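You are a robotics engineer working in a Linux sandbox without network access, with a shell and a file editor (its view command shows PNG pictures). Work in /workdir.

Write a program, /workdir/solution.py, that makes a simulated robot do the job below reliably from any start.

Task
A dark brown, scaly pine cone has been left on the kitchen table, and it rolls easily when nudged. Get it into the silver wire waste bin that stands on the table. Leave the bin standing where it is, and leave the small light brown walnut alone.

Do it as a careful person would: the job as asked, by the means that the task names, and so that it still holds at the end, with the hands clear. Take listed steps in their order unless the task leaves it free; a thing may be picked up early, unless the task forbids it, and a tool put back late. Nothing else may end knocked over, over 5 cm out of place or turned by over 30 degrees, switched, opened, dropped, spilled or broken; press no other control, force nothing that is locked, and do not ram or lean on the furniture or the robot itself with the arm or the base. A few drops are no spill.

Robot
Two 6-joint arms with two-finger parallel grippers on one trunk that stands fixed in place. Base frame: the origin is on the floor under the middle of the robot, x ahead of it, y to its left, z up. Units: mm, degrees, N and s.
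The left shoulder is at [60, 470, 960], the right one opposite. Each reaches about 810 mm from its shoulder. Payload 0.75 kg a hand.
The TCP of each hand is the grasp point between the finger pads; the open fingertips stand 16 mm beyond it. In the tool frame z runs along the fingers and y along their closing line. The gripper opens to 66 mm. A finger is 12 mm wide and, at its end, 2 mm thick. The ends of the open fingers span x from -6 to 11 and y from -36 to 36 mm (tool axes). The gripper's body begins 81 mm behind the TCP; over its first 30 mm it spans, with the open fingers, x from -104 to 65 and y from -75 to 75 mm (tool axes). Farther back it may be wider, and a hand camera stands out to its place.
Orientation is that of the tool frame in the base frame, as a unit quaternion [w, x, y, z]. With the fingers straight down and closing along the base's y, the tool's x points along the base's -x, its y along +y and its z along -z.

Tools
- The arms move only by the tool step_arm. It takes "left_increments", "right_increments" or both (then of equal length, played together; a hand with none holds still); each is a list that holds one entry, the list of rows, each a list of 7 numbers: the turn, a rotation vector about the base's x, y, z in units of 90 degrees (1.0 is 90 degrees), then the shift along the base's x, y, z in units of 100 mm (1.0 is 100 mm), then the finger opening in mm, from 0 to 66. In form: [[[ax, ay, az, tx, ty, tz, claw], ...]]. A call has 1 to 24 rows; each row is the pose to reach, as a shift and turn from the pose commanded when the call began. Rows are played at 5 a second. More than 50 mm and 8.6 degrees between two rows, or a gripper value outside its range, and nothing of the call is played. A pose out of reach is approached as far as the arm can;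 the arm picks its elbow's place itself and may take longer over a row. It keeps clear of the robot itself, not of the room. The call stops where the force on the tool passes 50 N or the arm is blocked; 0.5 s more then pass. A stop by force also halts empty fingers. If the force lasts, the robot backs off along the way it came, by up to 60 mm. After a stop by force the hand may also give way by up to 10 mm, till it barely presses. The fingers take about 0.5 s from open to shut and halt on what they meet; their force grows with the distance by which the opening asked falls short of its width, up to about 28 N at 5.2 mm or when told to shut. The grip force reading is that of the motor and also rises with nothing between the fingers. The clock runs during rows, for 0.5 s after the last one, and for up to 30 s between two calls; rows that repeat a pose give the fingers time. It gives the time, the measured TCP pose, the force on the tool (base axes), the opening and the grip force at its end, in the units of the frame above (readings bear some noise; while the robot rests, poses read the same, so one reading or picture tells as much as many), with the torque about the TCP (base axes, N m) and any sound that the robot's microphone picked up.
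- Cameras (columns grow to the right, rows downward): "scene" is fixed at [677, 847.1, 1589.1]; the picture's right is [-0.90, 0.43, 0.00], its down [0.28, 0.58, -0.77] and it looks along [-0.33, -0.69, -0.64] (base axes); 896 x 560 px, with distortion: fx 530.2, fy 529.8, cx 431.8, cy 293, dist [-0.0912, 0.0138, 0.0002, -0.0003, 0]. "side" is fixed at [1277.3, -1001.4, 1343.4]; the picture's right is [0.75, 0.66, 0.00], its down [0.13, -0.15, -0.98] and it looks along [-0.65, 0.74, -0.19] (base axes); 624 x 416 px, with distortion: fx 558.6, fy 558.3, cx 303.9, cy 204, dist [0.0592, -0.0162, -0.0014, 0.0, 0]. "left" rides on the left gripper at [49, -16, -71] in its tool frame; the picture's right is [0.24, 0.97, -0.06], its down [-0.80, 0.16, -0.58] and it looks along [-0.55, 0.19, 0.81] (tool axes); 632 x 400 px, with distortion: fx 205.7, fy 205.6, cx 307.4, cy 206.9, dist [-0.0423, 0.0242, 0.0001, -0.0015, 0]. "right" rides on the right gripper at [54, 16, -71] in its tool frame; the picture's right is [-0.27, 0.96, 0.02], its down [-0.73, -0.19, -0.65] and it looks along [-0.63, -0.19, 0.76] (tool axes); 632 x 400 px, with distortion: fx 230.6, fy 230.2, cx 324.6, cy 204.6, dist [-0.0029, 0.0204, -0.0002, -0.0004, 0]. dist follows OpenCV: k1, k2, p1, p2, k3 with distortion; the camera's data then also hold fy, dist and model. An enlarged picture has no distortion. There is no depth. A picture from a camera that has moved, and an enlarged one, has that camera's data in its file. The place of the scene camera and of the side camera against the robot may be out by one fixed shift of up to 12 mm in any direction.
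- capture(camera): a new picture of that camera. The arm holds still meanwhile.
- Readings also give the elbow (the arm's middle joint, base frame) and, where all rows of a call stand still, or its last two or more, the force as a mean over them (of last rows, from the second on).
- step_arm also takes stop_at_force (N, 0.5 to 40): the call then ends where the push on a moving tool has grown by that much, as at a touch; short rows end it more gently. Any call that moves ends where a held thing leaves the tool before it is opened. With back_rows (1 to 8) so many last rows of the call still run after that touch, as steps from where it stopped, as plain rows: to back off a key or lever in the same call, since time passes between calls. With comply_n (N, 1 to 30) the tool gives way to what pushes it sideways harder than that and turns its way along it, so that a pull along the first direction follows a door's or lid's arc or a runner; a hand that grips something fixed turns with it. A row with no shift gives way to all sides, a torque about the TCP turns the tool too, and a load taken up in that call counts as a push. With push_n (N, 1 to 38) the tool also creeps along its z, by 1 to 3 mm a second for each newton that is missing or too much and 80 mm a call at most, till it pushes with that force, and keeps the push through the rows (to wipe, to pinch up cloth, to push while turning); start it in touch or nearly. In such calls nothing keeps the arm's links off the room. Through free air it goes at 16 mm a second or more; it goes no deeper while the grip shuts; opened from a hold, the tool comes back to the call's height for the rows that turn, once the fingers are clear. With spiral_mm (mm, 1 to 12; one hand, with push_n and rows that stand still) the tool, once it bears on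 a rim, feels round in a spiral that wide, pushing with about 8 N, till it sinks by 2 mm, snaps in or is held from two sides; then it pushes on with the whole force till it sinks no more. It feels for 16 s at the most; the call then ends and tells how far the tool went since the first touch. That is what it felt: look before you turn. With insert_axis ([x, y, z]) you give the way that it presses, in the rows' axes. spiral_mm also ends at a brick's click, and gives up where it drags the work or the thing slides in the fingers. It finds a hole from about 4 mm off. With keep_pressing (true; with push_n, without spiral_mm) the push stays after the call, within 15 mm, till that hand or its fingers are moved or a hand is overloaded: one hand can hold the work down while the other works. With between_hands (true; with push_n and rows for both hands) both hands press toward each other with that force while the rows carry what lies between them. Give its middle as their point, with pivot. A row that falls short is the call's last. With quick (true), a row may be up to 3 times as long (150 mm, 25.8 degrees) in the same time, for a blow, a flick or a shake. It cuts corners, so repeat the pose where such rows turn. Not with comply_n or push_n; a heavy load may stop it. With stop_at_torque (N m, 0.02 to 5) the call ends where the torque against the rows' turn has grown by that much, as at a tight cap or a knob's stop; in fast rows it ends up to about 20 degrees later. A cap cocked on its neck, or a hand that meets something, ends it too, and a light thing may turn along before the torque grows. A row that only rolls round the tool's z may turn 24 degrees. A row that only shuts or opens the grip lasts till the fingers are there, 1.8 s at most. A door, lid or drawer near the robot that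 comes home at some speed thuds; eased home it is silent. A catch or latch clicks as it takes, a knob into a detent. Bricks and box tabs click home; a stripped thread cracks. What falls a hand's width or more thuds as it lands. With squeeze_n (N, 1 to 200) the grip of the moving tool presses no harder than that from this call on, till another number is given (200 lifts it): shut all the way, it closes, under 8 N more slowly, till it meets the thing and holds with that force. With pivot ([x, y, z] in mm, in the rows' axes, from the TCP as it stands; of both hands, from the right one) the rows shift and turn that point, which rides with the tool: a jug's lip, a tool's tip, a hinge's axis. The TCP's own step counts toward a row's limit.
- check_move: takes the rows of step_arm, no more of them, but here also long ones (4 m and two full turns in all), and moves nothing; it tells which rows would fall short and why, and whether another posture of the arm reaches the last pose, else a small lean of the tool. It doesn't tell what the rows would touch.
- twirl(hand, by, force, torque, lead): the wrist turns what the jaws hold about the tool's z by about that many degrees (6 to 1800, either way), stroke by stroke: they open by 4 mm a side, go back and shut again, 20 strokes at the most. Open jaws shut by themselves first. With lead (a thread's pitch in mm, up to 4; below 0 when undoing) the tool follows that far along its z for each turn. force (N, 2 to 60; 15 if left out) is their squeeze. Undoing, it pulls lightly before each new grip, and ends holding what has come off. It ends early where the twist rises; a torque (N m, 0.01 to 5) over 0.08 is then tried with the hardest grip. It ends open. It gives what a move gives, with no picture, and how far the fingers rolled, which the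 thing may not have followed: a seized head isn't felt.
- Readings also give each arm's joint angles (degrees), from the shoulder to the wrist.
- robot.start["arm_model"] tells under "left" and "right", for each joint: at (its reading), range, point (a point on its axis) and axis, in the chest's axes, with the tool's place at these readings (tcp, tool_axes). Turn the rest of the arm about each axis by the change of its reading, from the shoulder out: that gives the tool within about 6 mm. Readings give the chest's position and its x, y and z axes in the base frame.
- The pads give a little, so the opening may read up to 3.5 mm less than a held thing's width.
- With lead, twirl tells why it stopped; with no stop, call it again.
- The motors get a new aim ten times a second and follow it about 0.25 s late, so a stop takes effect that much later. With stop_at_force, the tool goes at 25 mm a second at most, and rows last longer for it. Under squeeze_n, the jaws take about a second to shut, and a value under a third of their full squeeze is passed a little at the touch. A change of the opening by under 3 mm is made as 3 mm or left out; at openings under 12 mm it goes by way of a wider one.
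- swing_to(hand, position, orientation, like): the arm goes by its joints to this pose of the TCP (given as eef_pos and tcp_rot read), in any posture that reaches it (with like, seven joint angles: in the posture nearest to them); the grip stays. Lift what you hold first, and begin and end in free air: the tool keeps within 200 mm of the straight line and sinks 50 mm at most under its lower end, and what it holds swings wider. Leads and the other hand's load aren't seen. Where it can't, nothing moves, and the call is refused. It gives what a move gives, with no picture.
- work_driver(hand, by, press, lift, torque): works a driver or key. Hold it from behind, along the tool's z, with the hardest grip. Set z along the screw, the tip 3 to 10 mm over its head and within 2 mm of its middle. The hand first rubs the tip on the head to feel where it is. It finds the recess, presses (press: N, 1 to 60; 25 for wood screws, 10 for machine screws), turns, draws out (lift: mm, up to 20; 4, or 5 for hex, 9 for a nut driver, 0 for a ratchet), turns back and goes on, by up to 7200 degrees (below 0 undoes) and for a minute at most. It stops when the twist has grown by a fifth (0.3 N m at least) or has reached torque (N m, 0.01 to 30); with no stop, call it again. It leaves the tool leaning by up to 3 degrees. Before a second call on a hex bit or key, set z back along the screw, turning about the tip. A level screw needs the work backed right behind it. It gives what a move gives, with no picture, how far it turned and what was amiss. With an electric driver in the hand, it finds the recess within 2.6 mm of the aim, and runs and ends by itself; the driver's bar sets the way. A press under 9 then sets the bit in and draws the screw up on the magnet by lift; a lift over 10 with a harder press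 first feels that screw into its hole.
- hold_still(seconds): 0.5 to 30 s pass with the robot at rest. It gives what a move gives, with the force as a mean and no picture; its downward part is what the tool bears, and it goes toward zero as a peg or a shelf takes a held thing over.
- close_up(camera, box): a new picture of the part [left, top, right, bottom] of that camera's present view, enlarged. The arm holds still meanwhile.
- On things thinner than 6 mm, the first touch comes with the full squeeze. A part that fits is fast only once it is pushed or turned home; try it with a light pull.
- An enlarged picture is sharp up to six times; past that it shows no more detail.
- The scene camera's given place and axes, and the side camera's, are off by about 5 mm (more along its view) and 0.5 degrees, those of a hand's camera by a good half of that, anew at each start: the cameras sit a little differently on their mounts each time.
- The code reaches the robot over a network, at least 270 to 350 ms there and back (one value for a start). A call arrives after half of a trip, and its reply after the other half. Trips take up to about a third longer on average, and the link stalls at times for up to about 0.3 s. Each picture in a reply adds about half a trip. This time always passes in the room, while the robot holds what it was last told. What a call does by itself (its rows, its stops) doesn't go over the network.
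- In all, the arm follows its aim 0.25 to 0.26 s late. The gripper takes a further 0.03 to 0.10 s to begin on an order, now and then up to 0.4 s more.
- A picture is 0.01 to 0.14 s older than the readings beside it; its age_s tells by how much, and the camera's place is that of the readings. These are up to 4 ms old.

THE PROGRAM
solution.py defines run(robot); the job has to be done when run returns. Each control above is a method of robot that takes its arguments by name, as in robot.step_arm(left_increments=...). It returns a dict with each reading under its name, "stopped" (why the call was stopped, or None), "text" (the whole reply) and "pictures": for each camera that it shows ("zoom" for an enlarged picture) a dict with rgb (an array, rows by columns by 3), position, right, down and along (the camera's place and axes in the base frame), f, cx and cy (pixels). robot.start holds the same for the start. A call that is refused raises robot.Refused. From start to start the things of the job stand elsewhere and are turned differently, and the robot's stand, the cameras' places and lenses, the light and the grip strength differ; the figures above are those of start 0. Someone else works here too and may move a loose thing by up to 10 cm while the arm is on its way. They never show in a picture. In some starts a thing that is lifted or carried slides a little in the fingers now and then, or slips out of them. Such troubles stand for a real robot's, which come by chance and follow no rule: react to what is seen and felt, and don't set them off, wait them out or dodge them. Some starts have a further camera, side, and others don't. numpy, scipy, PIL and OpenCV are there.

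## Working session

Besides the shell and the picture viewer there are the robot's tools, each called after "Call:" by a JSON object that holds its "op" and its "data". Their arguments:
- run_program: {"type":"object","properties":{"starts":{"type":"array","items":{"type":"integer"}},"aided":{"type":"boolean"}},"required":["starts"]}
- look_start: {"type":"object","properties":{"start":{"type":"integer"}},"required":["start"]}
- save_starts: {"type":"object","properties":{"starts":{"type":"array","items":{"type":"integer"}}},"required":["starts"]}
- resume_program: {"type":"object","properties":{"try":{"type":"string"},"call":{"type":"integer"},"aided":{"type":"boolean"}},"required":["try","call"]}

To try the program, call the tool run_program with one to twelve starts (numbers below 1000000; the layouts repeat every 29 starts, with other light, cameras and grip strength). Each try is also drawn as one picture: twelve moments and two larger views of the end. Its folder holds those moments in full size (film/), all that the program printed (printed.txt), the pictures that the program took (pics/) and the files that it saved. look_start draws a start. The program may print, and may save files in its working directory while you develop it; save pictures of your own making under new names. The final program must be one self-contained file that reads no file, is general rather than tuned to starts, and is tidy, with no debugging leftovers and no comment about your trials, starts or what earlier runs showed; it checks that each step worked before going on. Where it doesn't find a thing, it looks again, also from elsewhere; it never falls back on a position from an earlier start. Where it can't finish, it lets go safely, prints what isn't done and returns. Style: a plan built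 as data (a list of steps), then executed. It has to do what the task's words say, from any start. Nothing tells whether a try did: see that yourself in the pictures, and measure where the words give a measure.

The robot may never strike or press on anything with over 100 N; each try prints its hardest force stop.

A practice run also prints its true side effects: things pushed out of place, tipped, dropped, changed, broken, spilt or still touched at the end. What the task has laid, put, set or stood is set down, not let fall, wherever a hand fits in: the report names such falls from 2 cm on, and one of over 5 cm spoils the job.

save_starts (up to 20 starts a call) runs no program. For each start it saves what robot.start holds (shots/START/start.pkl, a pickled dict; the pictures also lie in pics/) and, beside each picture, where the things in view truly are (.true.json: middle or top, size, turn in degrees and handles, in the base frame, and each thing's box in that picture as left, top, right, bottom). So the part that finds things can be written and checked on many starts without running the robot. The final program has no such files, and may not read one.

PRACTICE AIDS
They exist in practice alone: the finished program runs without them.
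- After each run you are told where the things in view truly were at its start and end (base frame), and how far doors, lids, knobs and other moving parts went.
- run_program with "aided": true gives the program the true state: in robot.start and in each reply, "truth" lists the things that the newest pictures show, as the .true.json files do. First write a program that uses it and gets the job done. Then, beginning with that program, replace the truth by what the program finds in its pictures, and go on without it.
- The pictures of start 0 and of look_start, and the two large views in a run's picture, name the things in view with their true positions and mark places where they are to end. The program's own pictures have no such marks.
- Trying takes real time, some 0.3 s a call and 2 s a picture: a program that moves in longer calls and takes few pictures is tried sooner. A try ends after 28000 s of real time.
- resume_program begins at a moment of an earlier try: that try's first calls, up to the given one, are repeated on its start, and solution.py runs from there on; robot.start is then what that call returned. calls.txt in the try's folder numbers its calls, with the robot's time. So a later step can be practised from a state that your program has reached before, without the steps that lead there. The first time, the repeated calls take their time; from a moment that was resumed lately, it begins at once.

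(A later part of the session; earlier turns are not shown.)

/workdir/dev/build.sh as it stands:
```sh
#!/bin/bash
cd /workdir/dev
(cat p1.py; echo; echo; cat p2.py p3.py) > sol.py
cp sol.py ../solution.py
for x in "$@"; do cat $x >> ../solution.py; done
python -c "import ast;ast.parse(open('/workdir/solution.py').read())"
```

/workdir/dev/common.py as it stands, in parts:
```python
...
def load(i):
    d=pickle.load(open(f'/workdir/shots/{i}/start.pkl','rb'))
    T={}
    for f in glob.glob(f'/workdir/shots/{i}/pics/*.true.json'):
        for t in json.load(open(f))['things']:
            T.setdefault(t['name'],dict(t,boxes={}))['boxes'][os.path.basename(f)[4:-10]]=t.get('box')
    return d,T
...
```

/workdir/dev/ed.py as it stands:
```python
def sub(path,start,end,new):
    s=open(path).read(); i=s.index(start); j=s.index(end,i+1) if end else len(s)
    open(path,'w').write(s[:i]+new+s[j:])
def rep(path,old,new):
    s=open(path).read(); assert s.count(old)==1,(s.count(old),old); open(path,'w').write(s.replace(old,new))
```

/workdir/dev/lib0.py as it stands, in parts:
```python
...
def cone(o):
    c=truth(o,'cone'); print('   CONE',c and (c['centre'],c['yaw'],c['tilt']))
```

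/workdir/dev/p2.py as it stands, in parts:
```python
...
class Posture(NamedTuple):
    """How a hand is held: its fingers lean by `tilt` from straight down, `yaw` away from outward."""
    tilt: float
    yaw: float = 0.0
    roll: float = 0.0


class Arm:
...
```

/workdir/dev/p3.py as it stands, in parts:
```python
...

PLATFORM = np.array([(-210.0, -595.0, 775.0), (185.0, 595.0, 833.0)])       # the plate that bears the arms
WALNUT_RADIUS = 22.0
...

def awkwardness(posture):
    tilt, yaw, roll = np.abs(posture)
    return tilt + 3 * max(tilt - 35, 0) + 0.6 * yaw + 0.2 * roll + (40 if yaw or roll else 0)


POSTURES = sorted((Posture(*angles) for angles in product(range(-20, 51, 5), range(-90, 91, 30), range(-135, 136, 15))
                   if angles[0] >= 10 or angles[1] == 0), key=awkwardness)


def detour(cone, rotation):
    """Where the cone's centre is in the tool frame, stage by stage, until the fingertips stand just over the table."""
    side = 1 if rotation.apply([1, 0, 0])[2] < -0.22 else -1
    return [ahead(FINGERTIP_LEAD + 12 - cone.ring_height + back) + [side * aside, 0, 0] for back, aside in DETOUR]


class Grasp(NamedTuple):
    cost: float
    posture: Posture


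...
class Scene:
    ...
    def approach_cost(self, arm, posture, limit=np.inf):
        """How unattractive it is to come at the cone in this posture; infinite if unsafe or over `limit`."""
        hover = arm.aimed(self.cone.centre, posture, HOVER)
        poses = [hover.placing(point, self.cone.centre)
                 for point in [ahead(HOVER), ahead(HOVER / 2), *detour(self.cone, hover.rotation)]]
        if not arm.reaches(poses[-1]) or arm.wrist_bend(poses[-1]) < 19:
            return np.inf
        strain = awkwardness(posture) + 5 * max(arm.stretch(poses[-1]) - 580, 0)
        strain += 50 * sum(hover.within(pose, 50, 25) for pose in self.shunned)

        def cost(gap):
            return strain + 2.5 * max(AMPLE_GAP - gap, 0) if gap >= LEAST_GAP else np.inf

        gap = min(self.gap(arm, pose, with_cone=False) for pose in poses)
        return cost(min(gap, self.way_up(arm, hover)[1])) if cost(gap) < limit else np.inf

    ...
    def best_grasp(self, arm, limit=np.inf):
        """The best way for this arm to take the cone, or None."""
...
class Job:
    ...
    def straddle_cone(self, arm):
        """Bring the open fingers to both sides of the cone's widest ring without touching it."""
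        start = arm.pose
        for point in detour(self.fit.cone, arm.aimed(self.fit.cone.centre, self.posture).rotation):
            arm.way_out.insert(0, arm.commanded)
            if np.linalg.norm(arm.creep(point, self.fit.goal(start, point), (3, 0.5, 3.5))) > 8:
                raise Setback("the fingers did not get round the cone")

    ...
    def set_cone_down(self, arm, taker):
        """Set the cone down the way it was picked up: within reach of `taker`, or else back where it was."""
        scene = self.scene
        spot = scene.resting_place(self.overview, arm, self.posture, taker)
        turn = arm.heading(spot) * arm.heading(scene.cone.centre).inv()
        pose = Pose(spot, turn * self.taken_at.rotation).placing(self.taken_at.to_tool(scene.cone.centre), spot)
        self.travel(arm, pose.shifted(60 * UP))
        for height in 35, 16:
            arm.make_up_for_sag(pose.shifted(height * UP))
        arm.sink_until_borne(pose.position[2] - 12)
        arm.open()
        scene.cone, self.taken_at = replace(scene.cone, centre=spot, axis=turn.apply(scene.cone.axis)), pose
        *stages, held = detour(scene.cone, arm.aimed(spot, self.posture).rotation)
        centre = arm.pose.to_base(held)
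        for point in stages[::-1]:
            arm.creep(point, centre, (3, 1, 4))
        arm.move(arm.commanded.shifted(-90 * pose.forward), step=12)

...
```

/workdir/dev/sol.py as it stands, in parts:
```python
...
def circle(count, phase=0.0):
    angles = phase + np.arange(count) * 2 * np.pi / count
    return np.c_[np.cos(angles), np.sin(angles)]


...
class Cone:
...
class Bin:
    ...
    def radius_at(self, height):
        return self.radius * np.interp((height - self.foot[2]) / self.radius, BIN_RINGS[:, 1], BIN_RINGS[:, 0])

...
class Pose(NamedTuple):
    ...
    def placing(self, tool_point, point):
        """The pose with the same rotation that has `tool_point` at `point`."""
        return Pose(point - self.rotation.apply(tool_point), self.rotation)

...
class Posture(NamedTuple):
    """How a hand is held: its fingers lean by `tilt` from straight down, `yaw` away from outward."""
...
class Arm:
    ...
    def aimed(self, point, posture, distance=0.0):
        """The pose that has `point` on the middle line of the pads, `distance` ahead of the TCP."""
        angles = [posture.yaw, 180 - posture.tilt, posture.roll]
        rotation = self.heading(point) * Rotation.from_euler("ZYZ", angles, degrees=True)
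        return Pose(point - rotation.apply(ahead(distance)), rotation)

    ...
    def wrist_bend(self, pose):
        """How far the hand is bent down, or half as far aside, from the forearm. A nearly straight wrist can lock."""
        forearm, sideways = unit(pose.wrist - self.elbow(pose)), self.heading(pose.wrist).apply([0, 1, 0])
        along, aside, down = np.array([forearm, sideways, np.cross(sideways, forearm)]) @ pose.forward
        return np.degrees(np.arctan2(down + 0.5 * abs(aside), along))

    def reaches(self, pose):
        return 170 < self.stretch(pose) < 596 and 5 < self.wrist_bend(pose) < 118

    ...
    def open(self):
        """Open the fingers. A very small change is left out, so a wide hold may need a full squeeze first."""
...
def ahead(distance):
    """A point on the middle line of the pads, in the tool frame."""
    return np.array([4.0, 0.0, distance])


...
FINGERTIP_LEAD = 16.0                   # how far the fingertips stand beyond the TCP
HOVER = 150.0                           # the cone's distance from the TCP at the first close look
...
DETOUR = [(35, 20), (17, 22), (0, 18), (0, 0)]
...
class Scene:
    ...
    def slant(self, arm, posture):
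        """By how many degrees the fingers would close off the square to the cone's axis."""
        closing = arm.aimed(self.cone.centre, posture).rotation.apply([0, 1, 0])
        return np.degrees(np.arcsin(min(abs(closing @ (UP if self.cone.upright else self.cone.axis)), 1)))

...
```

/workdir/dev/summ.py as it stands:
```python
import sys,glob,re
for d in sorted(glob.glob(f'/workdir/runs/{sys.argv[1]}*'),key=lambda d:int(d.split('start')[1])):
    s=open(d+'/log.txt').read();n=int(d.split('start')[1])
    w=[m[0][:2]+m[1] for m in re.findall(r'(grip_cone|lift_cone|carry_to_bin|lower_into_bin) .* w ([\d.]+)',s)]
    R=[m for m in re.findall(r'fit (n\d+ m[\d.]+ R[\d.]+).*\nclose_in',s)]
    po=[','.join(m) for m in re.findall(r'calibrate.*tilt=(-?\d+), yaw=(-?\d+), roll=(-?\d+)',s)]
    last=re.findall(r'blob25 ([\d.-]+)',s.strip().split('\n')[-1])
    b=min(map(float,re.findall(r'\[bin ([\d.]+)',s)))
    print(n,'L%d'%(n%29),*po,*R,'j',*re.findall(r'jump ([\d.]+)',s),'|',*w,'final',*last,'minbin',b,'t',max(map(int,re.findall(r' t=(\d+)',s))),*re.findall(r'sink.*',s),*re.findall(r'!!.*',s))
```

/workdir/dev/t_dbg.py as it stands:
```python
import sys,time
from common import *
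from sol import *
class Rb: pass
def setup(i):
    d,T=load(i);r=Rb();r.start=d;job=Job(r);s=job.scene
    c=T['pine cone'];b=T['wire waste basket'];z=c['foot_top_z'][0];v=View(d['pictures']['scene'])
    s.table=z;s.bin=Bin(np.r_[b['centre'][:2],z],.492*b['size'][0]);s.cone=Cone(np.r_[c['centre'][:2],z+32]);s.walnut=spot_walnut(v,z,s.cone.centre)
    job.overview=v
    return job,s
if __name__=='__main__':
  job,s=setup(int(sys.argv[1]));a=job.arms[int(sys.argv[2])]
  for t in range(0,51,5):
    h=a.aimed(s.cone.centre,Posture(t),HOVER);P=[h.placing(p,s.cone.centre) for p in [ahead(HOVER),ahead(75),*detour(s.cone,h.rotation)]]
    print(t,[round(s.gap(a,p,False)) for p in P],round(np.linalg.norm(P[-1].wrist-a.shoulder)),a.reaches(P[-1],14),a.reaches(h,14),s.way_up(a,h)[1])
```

View /workdir/runs/027_start2014/film.png

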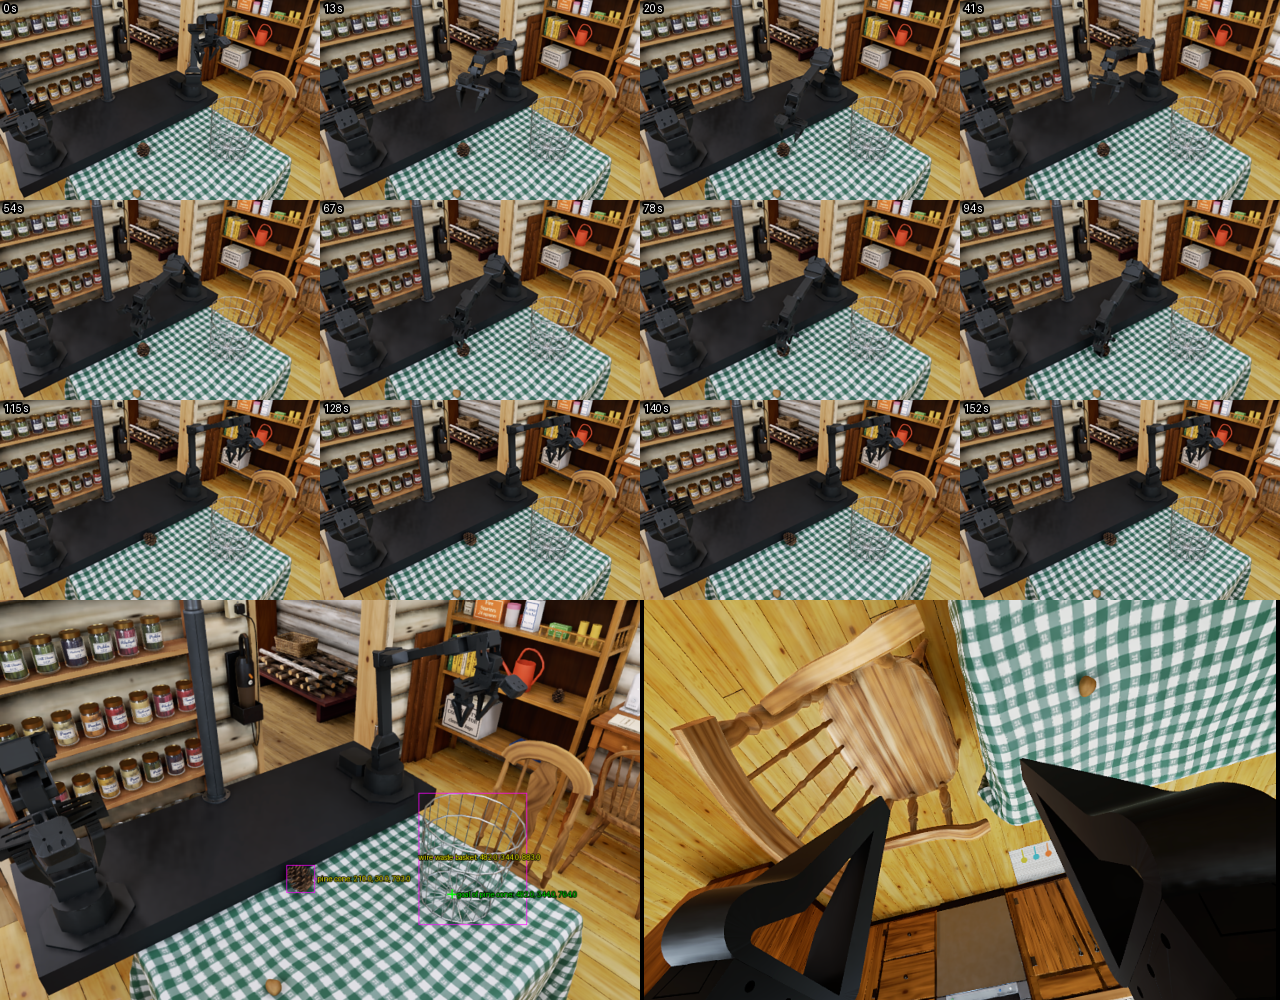

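```bash
cd /workdir/dev; cut -c1-260 ../runs/027_start2014/log.txt | head -70; python summ.py 027
```

```text
clear_hand 0.0s left t=2 [ 330.9  468.3 1189.1] miss [-3.1 -1.7 -0.9] w 65.9 
clear_hand 0.0s right t=3 [ 334.3 -469.7 1189.2] miss [ 0.3  0.3 -0.8] w 65.9 
 [bin 0.212] find_bin 4.6s [482.1 350.5 750. ] R118.4 None None
 [blob25 1.00]  [blob13 1.00] find_cone 0.0s cone [249. -33. 782.] [0. 0. 1.] wal [ 427.3 -191.3  766. ] None
FAKE [330.2 -82.3 782. ] [562.  353.9 750. ]
clear_hand 0.0s left t=2 [ 330.9  468.3 1189.1] miss [-3.1 -1.7 -0.9] w 65.9 
clear_hand 0.0s right t=3 [ 334.3 -469.7 1189.2] miss [ 0.3  0.3 -0.8] w 65.9 
 [bin 0.215] track_bin 2.0s [482.  350.4 750. ] R118.4 True None
 [bin 0.212] track_bin 1.9s [482.1 350.4 750. ] R118.4 False None
 [bin 0.214] track_bin 1.9s [482.1 350.4 750. ] R118.4 False None
 [blob25 0.26] !! hover_over_cone Setback('the cone is no longer where it was')
clear_hand 0.0s left t=31 [ 338.5  469.1 1188.1] miss [ 4.5 -0.9 -1.9] w 65.9 
clear_hand 0.0s right t=3 [ 334.3 -469.7 1189.2] miss [ 0.3  0.3 -0.8] w 65.9 
 [bin 0.213] find_bin 4.5s [482.2 350.5 750. ] R118.4 None None
 [blob25 1.00]  [blob13 1.00] find_cone 0.0s cone [249.6 -32.4 782. ] [0. 0. 1.] wal [ 427.9 -190.7  766. ] Posture(tilt=15, yaw=0, roll=0)
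clear_hand 0.0s left t=31 [ 338.5  469.1 1188.1] miss [ 4.5 -0.9 -1.9] w 65.9 
clear_hand 0.0s right t=3 [ 334.3 -469.7 1189.2] miss [ 0.3  0.3 -0.8] w 65.9 
 [bin 0.212] track_bin 2.0s [482.1 350.4 750. ] R118.4 False None
 [bin 0.216] track_bin 2.0s [482.1 350.4 750. ] R118.4 False None
 [blob25 1.00]  [blob13 1.00]  m0.49 m0.50 m0.53 m0.53 m0.48 m0.49 m0.50 [bin 0.213] track_bin 1.9s [482.  350.4 750. ] R118.4 False None
 [blob25 1.00]  [blob13 1.00]  m0.40 m0.41 m0.43 m0.43 m0.42 m0.46 m0.43hover_over_cone 6.4s left t=58 [248.5 -40.3 909.3] miss [ -3.7   0.7 -22.7] w 65.9  cone [254.3 -39.7 782. ] [-0.  0.  1.] wal [ 436.8 -197.1  766. ] Posture(tilt=0, yaw=0, roll=75)
   creep 3s [ 4.  0. 90.] miss [2.8 1.6 4.6] tilt 1.2
   fit n48 m0.39 R32.5 sl1.01 [255.4 -38.8 790.3] [-0. -0.  1.] [ 0.3  0.9 -0. ] jump 8.4
   creep 6s [ 4.  0. 55.] miss [ 0.2 -0.   1.4] tilt 0.9
   fit n48 m0.36 R33.5 sl0.97 [254.6 -39.4 785.4] [-0. -0.  1.] [-0.2  0.5  0. ] jump 5.1
   creep 4s [ 4.  0. 42.] miss [-0.9  0.6 -0.1] tilt 0.8
   fit n48 m0.35 R33.5 sl0.98 [254.7 -39.2 785.2] [-0. -0.  1.] [-0.3  0.4  0. ] jump 0.3
close_in 0.2s left t=74 [252.3 -40.2 827.3] miss [-5.  -1.1 -2. ] w 65.9 
   creep 8s [-16.    0.   31.2] miss [ 0.4  0.3 -2.7] tilt 1.2
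   creep 5s [-18.    0.   13.2] miss [-0.7 -0.4 -3.4] tilt 1.1
   creep 4s [-14.    0.   -3.8] miss [-0.5  0.2 -1.5] tilt 1.1
   creep 4s [ 4.   0.  -3.8] miss [-0.2  0.3 -1. ] tilt 0.7
straddle_cone 0.0s left t=94 [251.7 -40.9 780.4] miss [-7.1 -0.9 -8.8] w 65.9 
   shut 61.0  
 [blob25 1.00] calibrate 0.0s [486.3 346.1 753.3] R118.4 None [ 4.3 -4.3  0. ] cone [254.7 -39.2 785.2] [-0. -0.  1.] wal [ 436.8 -197.1  766. ] Posture(tilt=0, yaw=0, roll=75)
grip_cone 0.0s left t=96 [251.7 -40.9 780.3] miss [-7.1 -0.9 -8.9] w 61.0 
lift_cone 0.0s left t=101 [ 255.4  -50.7 1082.1] miss [  3.4  -0.9 -26.9] w 61.0 
!! DROP [ 408.1   69.4 1091.7]
!! carry_to_bin Setback('the cone slipped out of the fingers')
   open 65.7  
clear_hand 0.0s left t=115 [ 337.5  470.4 1183. ] miss [ 3.5  0.4 -7. ] w 65.7 
clear_hand 0.0s right t=3 [ 334.3 -469.7 1189.2] miss [ 0.3  0.3 -0.8] w 65.9 
 [bin 0.214] find_bin 4.7s [488.2 343.1 753.3] R118.0 None [ 4.3 -4.3  0. ]
 [blob25 0.99]  [blob13 1.00] find_cone 0.0s cone [209.   34.  785.3] [0. 0. 1.] wal [ 436.5 -196.   769.3] Posture(tilt=0, yaw=0, roll=75)
clear_hand 0.0s left t=115 [ 337.5  470.4 1183. ] miss [ 3.5  0.4 -7. ] w 65.7 
clear_hand 0.0s right t=3 [ 334.3 -469.7 1189.2] miss [ 0.3  0.3 -0.8] w 65.9 
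 [bin 0.212] find_bin 5.1s [488.2 343.1 753.3] R118.0 None [ 4.3 -4.3  0. ]
 [blob25 0.98]  [blob13 1.00] find_cone 0.0s cone [209.   34.  785.3] [0. 0. 1.] wal [ 434.  -196.   769.3] Posture(tilt=0, yaw=0, roll=75)
clear_hand 0.0s left t=115 [ 337.5  470.4 1183. ] miss [ 3.5  0.4 -7. ] w 65.7 
clear_hand 0.0s right t=3 [ 334.3 -469.7 1189.2] miss [ 0.3  0.3 -0.8] w 65.9 
 [bin 0.214] find_bin 4.6s [488.2 343.  753.3] R118.0 None [ 4.3 -4.3  0. ]
 [blob25 0.98]  [blob13 1.00] find_cone 0.0s cone [209.   34.  785.3] [0. 0. 1.] wal [ 436.5 -196.   769.3] Posture(tilt=0, yaw=0, roll=75)
clear_hand 0.0s left t=115 [ 337.5  470.4 1183. ] miss [ 3.5  0.4 -7. ] w 65.7 
clear_hand 0.0s right t=3 [ 334.3 -469.7 1189.2] miss [ 0.3  0.3 -0.8] w 65.9 
 [bin 0.212] find_bin 4.5s [488.2 343.  753.3] R118.0 None [ 4.3 -4.3  0. ]
 [blob25 0.98]  [blob13 1.00] find_cone 0.0s cone [209.   34.  785.3] [0. 0. 1.] wal [ 436.5 -196.   769.3] Posture(tilt=0, yaw=0, roll=75)
clear_hand 0.0s left t=115 [ 337.5  470.4 1183. ] miss [ 3.5  0.4 -7. ] w 65.7 
clear_hand 0.0s right t=3 [ 334.3 -469.7 1189.2] miss [ 0.3  0.3 -0.8] w 65.9 
 [bin 0.212] find_bin 4.9s [488.2 343.  753.3] R118.0 None [ 4.3 -4.3  0. ]
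 [blob25 0.99]  [blob13 1.00] find_cone 0.0s cone [209.   34.  785.3] [0. 0. 1.] wal [ 436.5 -196.   769.3] Posture(tilt=0, yaw=0, roll=75)
clear_hand 0.0s left t=115 [ 337.5  470.4 1183. ] miss [ 3.5  0.4 -7. ] w 65.7 
clear_hand 0.0s right t=3 [ 334.3 -469.7 1189.2] miss [ 0.3  0.3 -0.8] w 65.9 
 [bin 0.214] find_bin 4.3s [488.2 343.1 753.3] R118.0 None [ 4.3 -4.3  0. ]
 [blob25 0.99]  [blob13 1.00] find_cone 0.0s cone [209.   34.  785.3] [0. 0. 1.] wal [ 436.5 -196.   769.3] Posture(tilt=0, yaw=0, roll=75)
clear_hand 0.0s left t=115 [ 337.5  470.4 1183. ] miss [ 3.5  0.4 -7. ] w 65.7 
clear_hand 0.0s right t=3 [ 334.3 -469.7 1189.2] miss [ 0.3  0.3 -0.8] w 65.9 
 [bin 0.214] find_bin 4.6s [488.1 343.2 753.3] R117.9 None [ 4.3 -4.3  0. ]
 [blob25 0.98]  [blob13 1.00] find_cone 0.0s cone [209.   34.  785.3] [0. 0. 1.] wal [ 436.5 -196.   769.3] Posture(tilt=0, yaw=0, roll=75)
clear_hand 0.0s left t=115 [ 337.5  470.4 1183. ] miss [ 3.5  0.4 -7. ] w 65.7 
clear_hand 0.0s right t=3 [ 334.3 -469.7 1189.2] miss [ 0.3  0.3 -0.8] w 65.9 
2001 L0 15,0,0 20,0,45 n48 m0.34 R32.5 n48 m0.48 R32.4 j 9.2 2.1 0.3 6.2 3.9 1.4 | gr61.5 gr60.3 li60.3 ca60.3 lo60.3 final 0.57 0.60 minbin 0.208 t 169 !! DROP [ 333.1 -110.5 1094. ] !! lift_cone Setback('the cone slipped out of the fingers')
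2002 L1 35,0,0 10,0,-75 0,0,0 n33 m0.75 R33.5 n48 m0.47 R33.3 n48 m0.60 R33.8 j 11.3 2.9 1.3 7.2 0.7 1.6 2.9 2.3 0.3 | gr63.8 li63.8 gr63.4 li63.4 gr60.7 li60.7 ca60.7 lo60.7 final 0.54 0.56 minbin 0.153 t 272 sink 15.8 13.3 11.2 9.2 6.2 4.3 0.9 0.4 0.2 0.1 tilt 11.8 !! carry_to_bin Setback('the right hand cannot reach into the bin') !! DROP [ 594.3  -26.4 1103. ] !! clear_hand Setback('the cone slipped out of the fingers')
2006 L5 10,0,0 0,0,0 n48 m0.46 R28.8 n48 m0.72 R28.5 j 7.4 1.5 1.3 9.0 1.2 1.4 | gr54.1 gr54.2 li54.1 ca54.1 lo54.1 final 0.87 minbin 0.205 t 161 !! DROP [ 419.4  -47.  1098. ] !! lift_cone Setback('the cone slipped out of the fingers')
2007 L6 10,0,0 n48 m0.48 R32.3 j 2.4 5.0 0.7 | gr63.9 li64.8 ca63.2 lo62.0 final 0.66 0.68 minbin 0.243 t 102 !! DROP [671.6 392.3 833.5]
2011 L10 0,0,0 0,0,0 n48 m0.30 R33.2 n48 m0.34 R33.3 j 5.1 0.7 0.9 3.5 2.2 0.7 | gr60.7 gr59.3 li59.1 ca58.2 lo58.2 final 0.76 0.76 minbin 0.154 t 150 !! hover_over_cone Setback('the cone is no longer where it was') !! DROP [ 335.1 -507.  1124.8] !! lift_cone Setback('the cone slipped out of the fingers')
2014 L13 0,0,75 n48 m0.35 R33.5 j 8.4 5.1 0.3 | gr61.0 li61.0 final minbin 0.212 t 115 !! hover_over_cone Setback('the cone is no longer where it was') !! DROP [ 408.1   69.4 1091.7] !! carry_to_bin Setback('the cone slipped out of the fingers')
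2015 L14 0,0,0 10,0,30 n48 m0.36 R31.3 n48 m0.56 R30.9 j 5.4 0.8 0.4 4.4 0.4 0.2 | gr61.4 li58.7 gr63.4 li63.4 ca63.0 lo62.7 final 1.00 minbin 0.165 t 182 !! hover_over_cone Setback('the cone is no longer where it was') !! DROP [ 422.6  -52.6 1075.6] !! carry_to_bin Setback('the cone slipped out of the fingers')
2017 L16 15,0,0 35,30,30 n48 m0.49 R28.9 n48 m0.46 R28.7 j 10.8 2.0 0.6 4.2 0.8 0.6 | gr57.3 li57.3 gr56.3 li56.3 ca56.3 lo56.3 final 0.70 0.73 minbin 0.135 t 193 !! DROP [ 447.    11.3 1098.2] !! carry_to_bin Setback('the cone slipped out of the fingers')
2018 L17 10,0,0 15,0,0 0,0,0 n48 m0.44 R32.1 n48 m0.43 R32.0 n48 m0.39 R32.3 j 7.4 1.8 0.5 3.5 0.8 0.5 1.2 2.5 0.7 | gr58.0 gr58.2 li58.2 gr57.2 li57.2 ca57.2 lo57.2 final 0.60 0.60 minbin 0.191 t 245 sink 16.2 13.9 11.6 9.4 7.5 5.3 2.2 0.7 -0.2 -0.3 tilt 15.0 !! DROP [ 585.8 -158.9  803.3] !! lift_cone Setback('the cone slipped out of the fingers')
2019 L18 5,0,0 -10,0,0 n48 m0.35 R32.0 n48 m0.51 R32.6 j 3.5 2.3 0.7 5.5 1.1 0.4 | gr60.8 gr58.2 li58.2 ca58.2 lo58.0 final 0.70 0.69 minbin 0.192 t 167 !! DROP [413.8  10.6 804.4] !! lift_cone Setback('the cone slipped out of the fingers')
2021 L20 5,0,0 5,0,0 n48 m0.34 R31.7 n48 m0.38 R31.7 j 4.0 0.6 0.3 4.5 2.3 0.4 | gr56.4 gr58.5 li58.5 ca58.5 lo58.5 final 0.61 0.65 minbin 0.159 t 162 !! DROP [480.7 -90.4 822.2] !! lift_cone Setback('the cone slipped out of the fingers')
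2022 L21 45,0,0 25,0,15 n21 m0.52 R32.2 n48 m0.44 R32.4 j 26.0 1.1 0.6 10.0 1.5 1.6 | gr60.5 li60.5 gr60.4 li60.4 ca60.4 lo60.4 final 0.81 0.77 minbin 0.213 t 180 !! DROP [ 453.7 -100.4 1091.4] !! carry_to_bin Setback('the cone slipped out of the fingers')
```

```bash
cd /workdir/dev; cat t_cov.py; echo ------; cat t_cov2.py; echo -----; cat t_plan.py; echo ----; cat common.py; nproc; tail -30 ../runs/027_start2014/calls.txt | cut -c1-200; grep -n "find_cone\|find_bin" ../runs/025_start2005/log.txt | tail -4
```

```text
from t_dbg import *
from multiprocessing import Pool
def one(i):
    job,s=setup(i);c0=s.cone.centre.copy();o=[]
    for r in (60,100):
      for d in circle(8):
        s.cone=Cone(c0+np.r_[d*r,0]);c=s.cone.centre
        db=np.linalg.norm((c-s.bin.foot)[:2]);dw=999 if s.walnut is None else np.linalg.norm((c-s.walnut)[:2])
        if db<s.bin.radius+30 or dw<55 or c[0]<220: continue
        t=time.time()
        try: P=delivery_plan(job);ok=1
        except Setback as e: ok=0
        o.append((ok,'db%d dw%d x%d %d/%d'%(db,dw,c[0],*[a.distance(c) for a in job.arms]),time.time()-t))
    return i,sum(x[0] for x in o),len(o),'%.1fs'%max(x[2] for x in o),[x[1] for x in o if not x[0]]
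with Pool(4) as p:
    for r in p.imap(one,range(29)): print(*r,flush=True)
------
from t_dbg import *
from multiprocessing import Pool
def one(i):
    job,s=setup(i);c0=s.cone.centre.copy();o=[]
    a0=np.arctan2(*(c0-s.bin.foot)[1::-1])
    for extra in (3,15,35):
      o.append('| %d:'%extra)
      for da in (-0.7,0,0.7):
        r=s.bin.radius_at(c0[2])+32+extra
        c=np.r_[s.bin.foot[:2]+r*circle(1,a0+da)[0],c0[2]];s.cone=Cone(c)
        G=[g for a in job.arms if (g:=s.best_grasp(a))]
        o.append('-' if not G else '%d(%d,%d,%d)'%(min(G).cost,*min(G).posture))
    return i,*o
with Pool(2) as p:
    for r in p.imap(one,[0,2,4,5,7,9,12,14,18,24]): print(*r,flush=True)
-----
import sys,time
from common import *
from sol import *
class Rb: pass
for i in [int(a) for a in sys.argv[1:]] or range(29):
    d,T=load(i);r=Rb();r.start=d;job=Job(r);s=job.scene
    c=T['pine cone'];b=T['wire waste basket'];z=c['foot_top_z'][0];v=View(d['pictures']['scene'])
    s.table=z;s.bin=Bin(np.r_[b['centre'][:2],z],.492*b['size'][0]);s.cone=Cone(np.r_[c['centre'][:2],z+32]);s.walnut=spot_walnut(v,z,s.cone.centre)
    o=[i];t=time.time();G={}
    for a in job.arms:
        g=s.best_grasp(a);p=s.release_pose(a,SAFE_GAP);G[a]=g
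        o.append('| %s %d/%d %s %s'%(a.side[0],a.distance(s.cone.centre),a.distance(s.bin.foot),g and (round(g.cost),*g.posture),p and 'h%d o%d t%d'%(p.position[2]-z,a.distance(p.position)-a.distance(s.bin.foot),round(np.degrees(np.arccos(-p.forward[2]))))))
    o.append('%.1fs'%(time.time()-t))
    try:
        P=delivery_plan(job);a=P[1].arguments[0];o.append(a.side)
        if len(P)>10:
            t=time.time();sp=s.resting_place(v,a,G[a].posture,job.other(a));o+=['relay',sp,'%.1fs'%(time.time()-t)]
    except Setback as e: o.append(e)
    print(*o)
----
import pickle, json, glob, os, numpy as np, cv2
def load(i):
    d=pickle.load(open(f'/workdir/shots/{i}/start.pkl','rb'))
    T={}
    for f in glob.glob(f'/workdir/shots/{i}/pics/*.true.json'):
        for t in json.load(open(f))['things']:
            T.setdefault(t['name'],dict(t,boxes={}))['boxes'][os.path.basename(f)[4:-10]]=t.get('box')
    return d,T
def starts():
    return sorted(int(os.path.basename(p)) for p in glob.glob('/workdir/shots/*'))
def sheet(ims,cols,path,size=None):
    if size is None: size=(max(i.shape[1] for i in ims),max(i.shape[0] for i in ims))
    w,h=size; rows=(len(ims)+cols-1)//cols
    S=np.zeros((rows*h,cols*w,3),np.uint8)
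    for k,im in enumerate(ims):
        s=min(w/im.shape[1],h/im.shape[0])
        r=cv2.resize(im,None,fx=s,fy=s,interpolation=cv2.INTER_AREA if s<1 else cv2.INTER_CUBIC)[:h,:w]
        S[k//cols*h:k//cols*h+r.shape[0],k%cols*w:k%cols*w+r.shape[1]]=r
    cv2.imwrite(path,S[...,::-1])
from scipy.spatial.transform import Rotation as Ro
np.set_printoptions(precision=2,suppress=True,linewidth=200)
class Cam:
    def __init__(s,p):
        s.pos=np.array(p['position'],float); s.R=Ro.from_matrix(np.array([p['right'],p['down'],p['along']])).as_matrix()
        s.K=np.array([[p['f'],0,p['cx']],[0,p.get('fy',p['f']),p['cy']],[0,0,1.]]); s.d=np.array(p.get('dist',[0]*5),float); s.rgb=p.get('rgb')
    def proj(s,P):
        q=(np.atleast_2d(P)-s.pos)@s.R.T
        return cv2.projectPoints(q,np.zeros(3),np.zeros(3),s.K,s.d)[0][:,0]
    def ray(s,uv):
        n=cv2.undistortPoints(np.array(uv,float).reshape(-1,1,2),s.K,s.d)[:,0]
        return np.c_[n,np.ones(len(n))]@s.R
def loadpic(f):
    p=json.load(open(f[:-4]+'.json')); p['rgb']=cv2.imread(f)[...,::-1].copy(); return p
2
42 80.5 s step_arm
43 81.5 s step_arm
44 82.5 s step_arm
45 83.9 s step_arm
46 85.1 s step_arm
47 86.1 s step_arm
48 87.2 s step_arm
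49 88.6 s step_arm
50 89.8 s step_arm
51 90.8 s step_arm
52 92.4 s step_arm
53 93.3 s step_arm
54 94.4 s step_arm
55 95.8 s step_arm
56 97.8 s step_arm
57 101.0 s step_arm
58 103.2 s step_arm
59 104.4 s step_arm
60 107.6 s step_arm
61 108.8 s step_arm
62 109.8 s step_arm
63 111.4 s step_arm
64 115.4 s step_arm
65 115.7 s capture
66 121.7 s capture
67 128.3 s capture
68 134.2 s capture
69 140.1 s capture
70 146.3 s capture
71 151.8 s capture
62: [bin 0.211] find_bin 5.4s [364.1 149.2 755.3] R126.7 None [-18.   16.5   0. ]
63: [blob25 0.99]  [blob13 1.00] find_cone 0.0s cone [372.    3.  787.3] [0. 0. 1.] wal [ 399.5 -197.   771.3] Posture(tilt=10, yaw=0, roll=45)
66: [bin 0.210] find_bin 4.8s [363.8 149.2 755.3] R126.7 None [-18.   16.5   0. ]
67: [blob25 0.96]  [blob13 1.00] find_cone 0.0s cone [372.    3.  787.3] [0. 0. 1.] wal [ 399.5 -197.   771.3] Posture(tilt=10, yaw=0, roll=45)
```

```bash
cd /workdir/dev; python - <<'E'
import pickle
s=pickle.load(open('../shots/0/start.pkl','rb'))
for j in s['arm_model']['left']['joints'] if 'joints' in s['arm_model']['left'] else s['arm_model']['left'].items(): print(j)
E
```

```text
('at', [0.09, -19.4, 0.0, 90.92, -0.1, 108.68, 0.08])
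('range', [[-175.0, 175.0], [-104.0, 70.0], [0.0, 0.0], [2.0, 178.0], [-175.0, 175.0], [-105.0, 126.0], [-175.0, 175.0]])
('point', [[60.0, 470.0, -48.0], [60.0, 470.0, 0.0], [60.0, 470.0, 0.0], [16.5, 470.1, 302.7], [206.2, 469.8, 366.1], [301.0, 469.6, 397.8], [300.7, 469.8, 293.1]])
('axis', [[0.0, 0.0, -1.0], [0.0017, 1.0, 0.0], [0.0, 0.0, 0.0], [0.0017, 1.0, 0.0], [-0.9484, 0.0016, -0.317], [0.0011, 1.0, 0.0016], [0.0035, -0.0016, 1.0]])
('slides', [False, False, False, False, False, False, False])
('tcp', [300.4, 469.9, 198.1])
('tool_axes', [[-1.0, -0.0011, 0.0027], [-0.0011, 1.0, 0.0016], [-0.0027, 0.0016, -1.0]])
```

```bash
cd /workdir/dev; cat t_dbg.py; cat ed.py; cp p1.py p1_v1.bak; cp p2.py p2_v1.bak; cp p3.py p3_v1.bak
cat > t_cov3.py <<'E'
from t_dbg import *
import sol
from multiprocessing import Pool
P=[Posture(*a) for a in product(range(0,66,5),range(-180,180,15),range(-180,180,15))]
def table(s,a):
    out=[]
    for p in P:
        if s.slant(a,p)>=8: continue
        h=a.aimed(s.cone.centre,p,HOVER)
        z=FINGERTIP_LEAD+12-s.cone.ring_height
        g=h.placing(ahead(z),s.cone.centre)
        if not a.reaches(g) or a.wrist_bend(g)<19: continue
        g0=s.gap(a,g,False)
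        if g0<=0.01: continue
        for side in (-1,1):
            gap=min(s.gap(a,h.placing(q,s.cone.centre),False) for q in [ahead(HOVER),ahead(75)]+[ahead(z+b)+[side*k,0,0] for b,k in DETOUR])
            if gap>0.01: out.append((round(gap),*p,side))
    return out
sol.LEAST_GAP=0.0
def one(i):
    job,s=setup(i);c0=s.cone.centre.copy();o=[]
    a0=np.arctan2(*(c0-s.bin.foot)[1::-1])
    for da in (-0.7,0,0.7):
        r=s.bin.radius_at(c0[2])+32
        c=np.r_[s.bin.foot[:2]+r*circle(1,a0+da)[0],c0[2]];s.cone=Cone(c)
        o.append('\n  %s'%c.round())
        for a in job.arms:
            T=sorted(table(s,a),reverse=True)
            o+=[a.side,len(T),T[:2],[t for t in T if abs(t[3])<=135 and abs(t[2])<=90][:1]]
    return i,*o
if __name__=='__main__':
  with Pool(2) as p:
    for r in p.imap(one,[0,2,4,5,7,9,12,14,18,24]): print(*r,flush=True)
E
time python t_cov3.py
```

```text
import sys,time
from common import *
from sol import *
class Rb: pass
def setup(i):
    d,T=load(i);r=Rb();r.start=d;job=Job(r);s=job.scene
    c=T['pine cone'];b=T['wire waste basket'];z=c['foot_top_z'][0];v=View(d['pictures']['scene'])
    s.table=z;s.bin=Bin(np.r_[b['centre'][:2],z],.492*b['size'][0]);s.cone=Cone(np.r_[c['centre'][:2],z+32]);s.walnut=spot_walnut(v,z,s.cone.centre)
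    job.overview=v
    return job,s
if __name__=='__main__':
  job,s=setup(int(sys.argv[1]));a=job.arms[int(sys.argv[2])]
  for t in range(0,51,5):
    h=a.aimed(s.cone.centre,Posture(t),HOVER);P=[h.placing(p,s.cone.centre) for p in [ahead(HOVER),ahead(75),*detour(s.cone,h.rotation)]]
    print(t,[round(s.gap(a,p,False)) for p in P],round(np.linalg.norm(P[-1].wrist-a.shoulder)),a.reaches(P[-1],14),a.reaches(h,14),s.way_up(a,h)[1])
def sub(path,start,end,new):
    s=open(path).read(); i=s.index(start); j=s.index(end,i+1) if end else len(s)
    open(path,'w').write(s[:i]+new+s[j:])
def rep(path,old,new):
    s=open(path).read(); assert s.count(old)==1,(s.count(old),old); open(path,'w').write(s.replace(old,new))
0 
  [416. 276. 781.] left 12 [(9, 40, 60, -180, 1), (9, 40, 45, -180, 1)] [(4, 50, 60, 0, -1)] right 0 [] [] 
  [481. 207. 781.] left 10 [(9, 40, 90, -180, 1), (7, 40, 75, -180, 1)] [(5, 50, 90, 0, -1)] right 0 [] [] 
  [575. 196. 781.] left 0 [] [] right 0 [] []
2 
  [642.  79. 775.] left 0 [] [] right 0 [] [] 
  [566. 131. 775.] left 6 [(9, 40, -60, -180, 1), (5, 40, -45, -180, 1)] [(4, 50, -60, 0, -1)] right 0 [] [] 
  [474. 121. 775.] left 4 [(9, 40, -30, -180, 1), (7, 40, -45, -180, 1)] [(3, 50, -45, 0, -1)] right 0 [] []
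4 
  [268.  63. 779.] left 0 [] [] right 0 [] [] 
  [348.  13. 779.] left 0 [] [] right 4 [(9, 40, 30, -180, 1), (4, 40, 45, -180, 1)] [(2, 50, 45, 0, -1)] 
  [440.  27. 779.] left 0 [] [] right 9 [(9, 40, 60, -180, 1), (7, 40, 45, -180, 1)] [(4, 50, 60, 0, -1)]
5 
  [379. 150. 781.] left 10 [(9, 40, 90, -180, 1), (9, 40, 75, -180, 1)] [(5, 55, 75, 0, 1)] right 7 [(9, 40, -30, -180, 1), (8, 40, -15, -180, 1)] [(5, 55, -30, 0, 1)] 
  [454.  91. 781.] left 0 [] [] right 10 [(9, 40, 30, -180, 1), (9, 40, 15, -180, 1)] [(4, 50, 30, 0, -1)] 
  [548.  94. 781.] left 0 [] [] right 0 [] []
7 
  [322. -39. 790.] left 0 [] [] right 0 [] [] 
  [404. -85. 790.] left 0 [] [] right 6 [(9, 40, 45, -180, 1), (4, 50, 45, 0, -1)] [(4, 50, 45, 0, -1)] 
  [496. -68. 790.] left 0 [] [] right 10 [(9, 40, 75, -180, 1), (8, 40, 60, -180, 1)] [(5, 60, 75, 0, 1)]
9 
  [338.  97. 790.] left 4 [(9, 40, 105, -180, 1), (5, 50, 105, 0, -1)] [(4, 50, 90, 0, -1)] right 4 [(4, 50, -30, 0, -1), (3, 40, 15, -180, 1)] [(4, 50, -30, 0, -1)] 
  [422.  67. 790.] left 0 [] [] right 12 [(9, 40, 45, -180, 1), (9, 40, 30, -180, 1)] [(4, 55, 30, 0, 1)] 
  [507.  98. 790.] left 0 [] [] right 0 [] []
12 
  [556.  41. 791.] left 0 [] [] right 0 [] [] 
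  [464.  70. 791.] left 12 [(9, 40, -30, -180, 1), (9, 40, -45, -180, 1)] [(5, 60, -45, 0, 1)] right 0 [] [] 
  [376.  33. 791.] left 0 [] [] right 1 [(0, 50, -75, 0, -1)] [(0, 50, -75, 0, -1)]
14 
  [331.  42. 778.] left 0 [] [] right 0 [] [] 
  [403. -10. 778.] left 0 [] [] right 4 [(9, 40, 30, -180, 1), (5, 40, 45, -180, 1)] [(3, 50, 45, 0, -1)] 
  [491.  -4. 778.] left 0 [] [] right 8 [(9, 40, 60, -180, 1), (7, 40, 45, -180, 1)] [(4, 50, 60, 0, -1)]
18 
  [363. 190. 777.] left 9 [(9, 40, 90, -180, 1), (7, 40, 105, -180, 1)] [(4, 50, 90, 0, -1)] right 1 [(4, 50, -15, 0, -1)] [(4, 50, -15, 0, -1)] 
  [439. 147. 777.] left 3 [(2, 40, 90, -180, 1), (0, 50, 90, 0, -1)] [(0, 50, 90, 0, -1)] right 4 [(7, 40, 0, -180, 1), (4, 50, 15, 0, -1)] [(4, 50, 15, 0, -1)] 
  [526. 163. 777.] left 0 [] [] right 0 [] []
24 
  [449. -38. 779.] left 2 [(5, 40, 60, -180, 1), (3, 50, 60, 0, -1)] [(3, 50, 60, 0, -1)] right 5 [(8, 40, -30, -180, 1), (2, 40, -45, -180, 1)] [(0, 50, -45, 0, -1)] 
  [525. -96. 779.] left 0 [] [] right 9 [(9, 40, 45, -180, 1), (9, 40, 30, -180, 1)] [(4, 50, 45, 0, -1)] 
  [620. -91. 779.] left 0 [] [] right 0 [] []
real	0m22.093s
user	0m43.007s
sys	0m0.166s
```

```bash
cd /workdir/dev; python - <<'E'
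from ed import *
rep('p2.py','''    roll: float = 0.0
''','''    roll: float = 0.0
    side: int = 1                       # of the fingertips, along the tool's x, on which they leave the cone in passing
''')
sub('p3.py','def awkwardness','class Grasp','''def awkwardness(posture):
    tilt, yaw, roll, _ = np.abs(posture)
    leaning = np.sin(np.radians(posture.tilt)) * np.cos(np.radians(roll)) > 0.22
    unusual = 40 * (yaw + roll > 0) + 80 * (posture.side != (1 if leaning else -1))
    return tilt + 3 * max(tilt - 35, 0) + 0.6 * yaw + 0.2 * roll + unusual


POSTURES = sorted((Posture(tilt, yaw, roll, side) for tilt, yaw, roll, side
                   in product(range(-20, 51, 5), range(-90, 91, 30), range(-135, 136, 15), (-1, 1))
                   if tilt >= 10 or yaw == 0), key=awkwardness)


def detour(cone, posture):
    """Where the cone's centre is in the tool frame, stage by stage, until the fingertips stand just over the table."""
    depth = FINGERTIP_LEAD + 12 - cone.ring_height
    return [ahead(depth + back) + [posture.side * aside, 0, 0] for back, aside in DETOUR]


''')
rep('p3.py','detour(self.cone, hover.rotation)','detour(self.cone, posture)')
rep('p3.py','detour(self.fit.cone, arm.aimed(self.fit.cone.centre, self.posture).rotation)','detour(self.fit.cone, self.posture)')
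rep('p3.py','detour(scene.cone, arm.aimed(spot, self.posture).rotation)','detour(scene.cone, self.posture)')
E
./build.sh xlog.py
cat > t_cov4.py <<'E'
from t_dbg import *
for i in (13,0,5):
  job,s=setup(i);print('layout',i,s.bin.foot)
  for x in (206,210,215,222,230,240):
    o=[x]
    for y in range(-300,301,100):
        s.cone=Cone(np.array([x,y,s.table+32.]));t=time.time()
        G=[g for a in job.arms if (g:=s.best_grasp(a))]
        o.append('%-20s'%('-%.1fs'%(time.time()-t) if not G else '%d(%d,%d,%d,%d)'%(min(G).cost,*min(G).posture)))
    print(*o)
E
python t_cov4.py
```

```text
layout 13 [482. 344. 756.]
206 211(10,90,135,1)     -0.9s                193(10,-60,-135,1)   193(10,-60,-135,1)   193(10,60,135,1)     -0.9s                -0.7s               
210 129(0,0,45,1)        110(10,90,-30,-1)    95(10,-60,45,-1)     135(0,0,-75,1)       95(10,60,-45,-1)     110(10,-90,30,-1)    179(0,0,-45,1)      
215 72(-5,0,-135,-1)     64(0,0,-120,-1)      95(10,-60,45,-1)     66(-5,0,-105,-1)     95(10,60,-45,-1)     64(0,0,120,-1)       72(-5,0,135,-1)     
222 67(0,0,-135,-1)      64(0,0,-120,-1)      64(0,0,-120,-1)      61(0,0,-105,-1)      64(0,0,120,-1)       64(0,0,120,-1)       67(0,0,135,-1)      
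230 49(0,0,45,-1)        52(0,0,60,-1)        57(-5,0,60,-1)       60(-5,0,-75,-1)      57(-5,0,-60,-1)      52(0,0,-60,-1)       64(0,0,120,-1)      
240 46(0,0,30,-1)        49(0,0,45,-1)        52(0,0,60,-1)        52(0,0,-60,-1)       52(0,0,-60,-1)       49(0,0,-45,-1)       69(5,0,120,-1)      
layout 0 [543. 330. 749.]
206 -0.7s                -0.9s                -1.4s                197(20,-90,15,-1)    -1.4s                -0.9s                -0.7s               
210 -0.7s                110(10,90,-30,-1)    202(25,90,-15,-1)    192(15,-90,15,-1)    202(25,-90,15,-1)    110(10,-90,30,-1)    -0.7s               
215 77(-10,0,-135,-1)    69(-5,0,-120,-1)     95(10,-60,45,-1)     95(10,-60,45,-1)     95(10,60,-45,-1)     69(-5,0,120,-1)      77(-10,0,135,-1)    
222 67(0,0,-135,-1)      64(0,0,-120,-1)      66(-5,0,-105,-1)     61(0,0,-105,-1)      66(-5,0,105,-1)      64(0,0,120,-1)       67(0,0,135,-1)      
230 59(-10,0,45,-1)      64(0,0,-120,-1)      61(0,0,-105,-1)      61(0,0,-105,-1)      61(0,0,105,-1)       64(0,0,120,-1)       67(0,0,135,-1)      
240 56(-10,0,30,-1)      59(-10,0,45,-1)      61(0,0,-105,-1)      58(0,0,-90,-1)       61(0,0,105,-1)       59(-10,0,-45,-1)     64(0,0,120,-1)      
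layout 5 [497. 222. 749.]
206 -0.7s                -0.9s                -1.4s                197(20,-90,15,-1)    -1.4s                -0.9s                -0.7s               
210 -0.7s                110(10,90,-30,-1)    202(25,90,-15,-1)    192(15,-90,15,-1)    275(25,-90,15,-1)    112(10,-90,30,-1)    -0.7s               
215 77(-10,0,-135,-1)    69(-5,0,-120,-1)     95(10,-60,45,-1)     95(10,-60,45,-1)     95(10,60,-45,-1)     69(-5,0,120,-1)      77(-10,0,135,-1)    
222 67(0,0,-135,-1)      64(0,0,-120,-1)      66(-5,0,-105,-1)     61(0,0,-105,-1)      66(-5,0,105,-1)      64(0,0,120,-1)       67(0,0,135,-1)      
230 59(-10,0,45,-1)      64(0,0,-120,-1)      61(0,0,-105,-1)      61(0,0,-105,-1)      61(0,0,105,-1)       64(0,0,120,-1)       67(0,0,135,-1)      
240 56(-10,0,30,-1)      59(-10,0,45,-1)      61(0,0,-105,-1)      58(0,0,-90,-1)       61(0,0,105,-1)       62(0,0,105,-1)       64(0,0,120,-1)      
```

```bash
cd /workdir/dev; python - <<'E'
from ed import *
rep('p3.py','(185.0, 595.0, 833.0)','(181.0, 595.0, 833.0)')
E
./build.sh xlog.py
```

```text
(no output)
```

Call:
{"op": "resume_program", "data": {"try": "027_start2014", "call": 64}}

```text
start 2014: the program ran to its end; ended at 450 s after 195 calls; force stops 0; side effects: none; picture: runs/028_start2014/film.png
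truly, at the start (base frame, mm): pine cone middle [254.0, -41.0, 794.0], turned -117.0 degrees; wire waste basket middle [482.0, 344.0, 883.0], turned 92.0 degrees
truly, at the end (base frame, mm): pine cone middle [530.0, 336.0, 788.0], turned 113.0 degrees; wire waste basket middle [483.0, 344.0, 883.0], turned 92.0 degrees
Setback: the cone does not look as it did from farther away.
Setback: the left hand cannot get at the cone.
Done: the pine cone lies in the bin.
```

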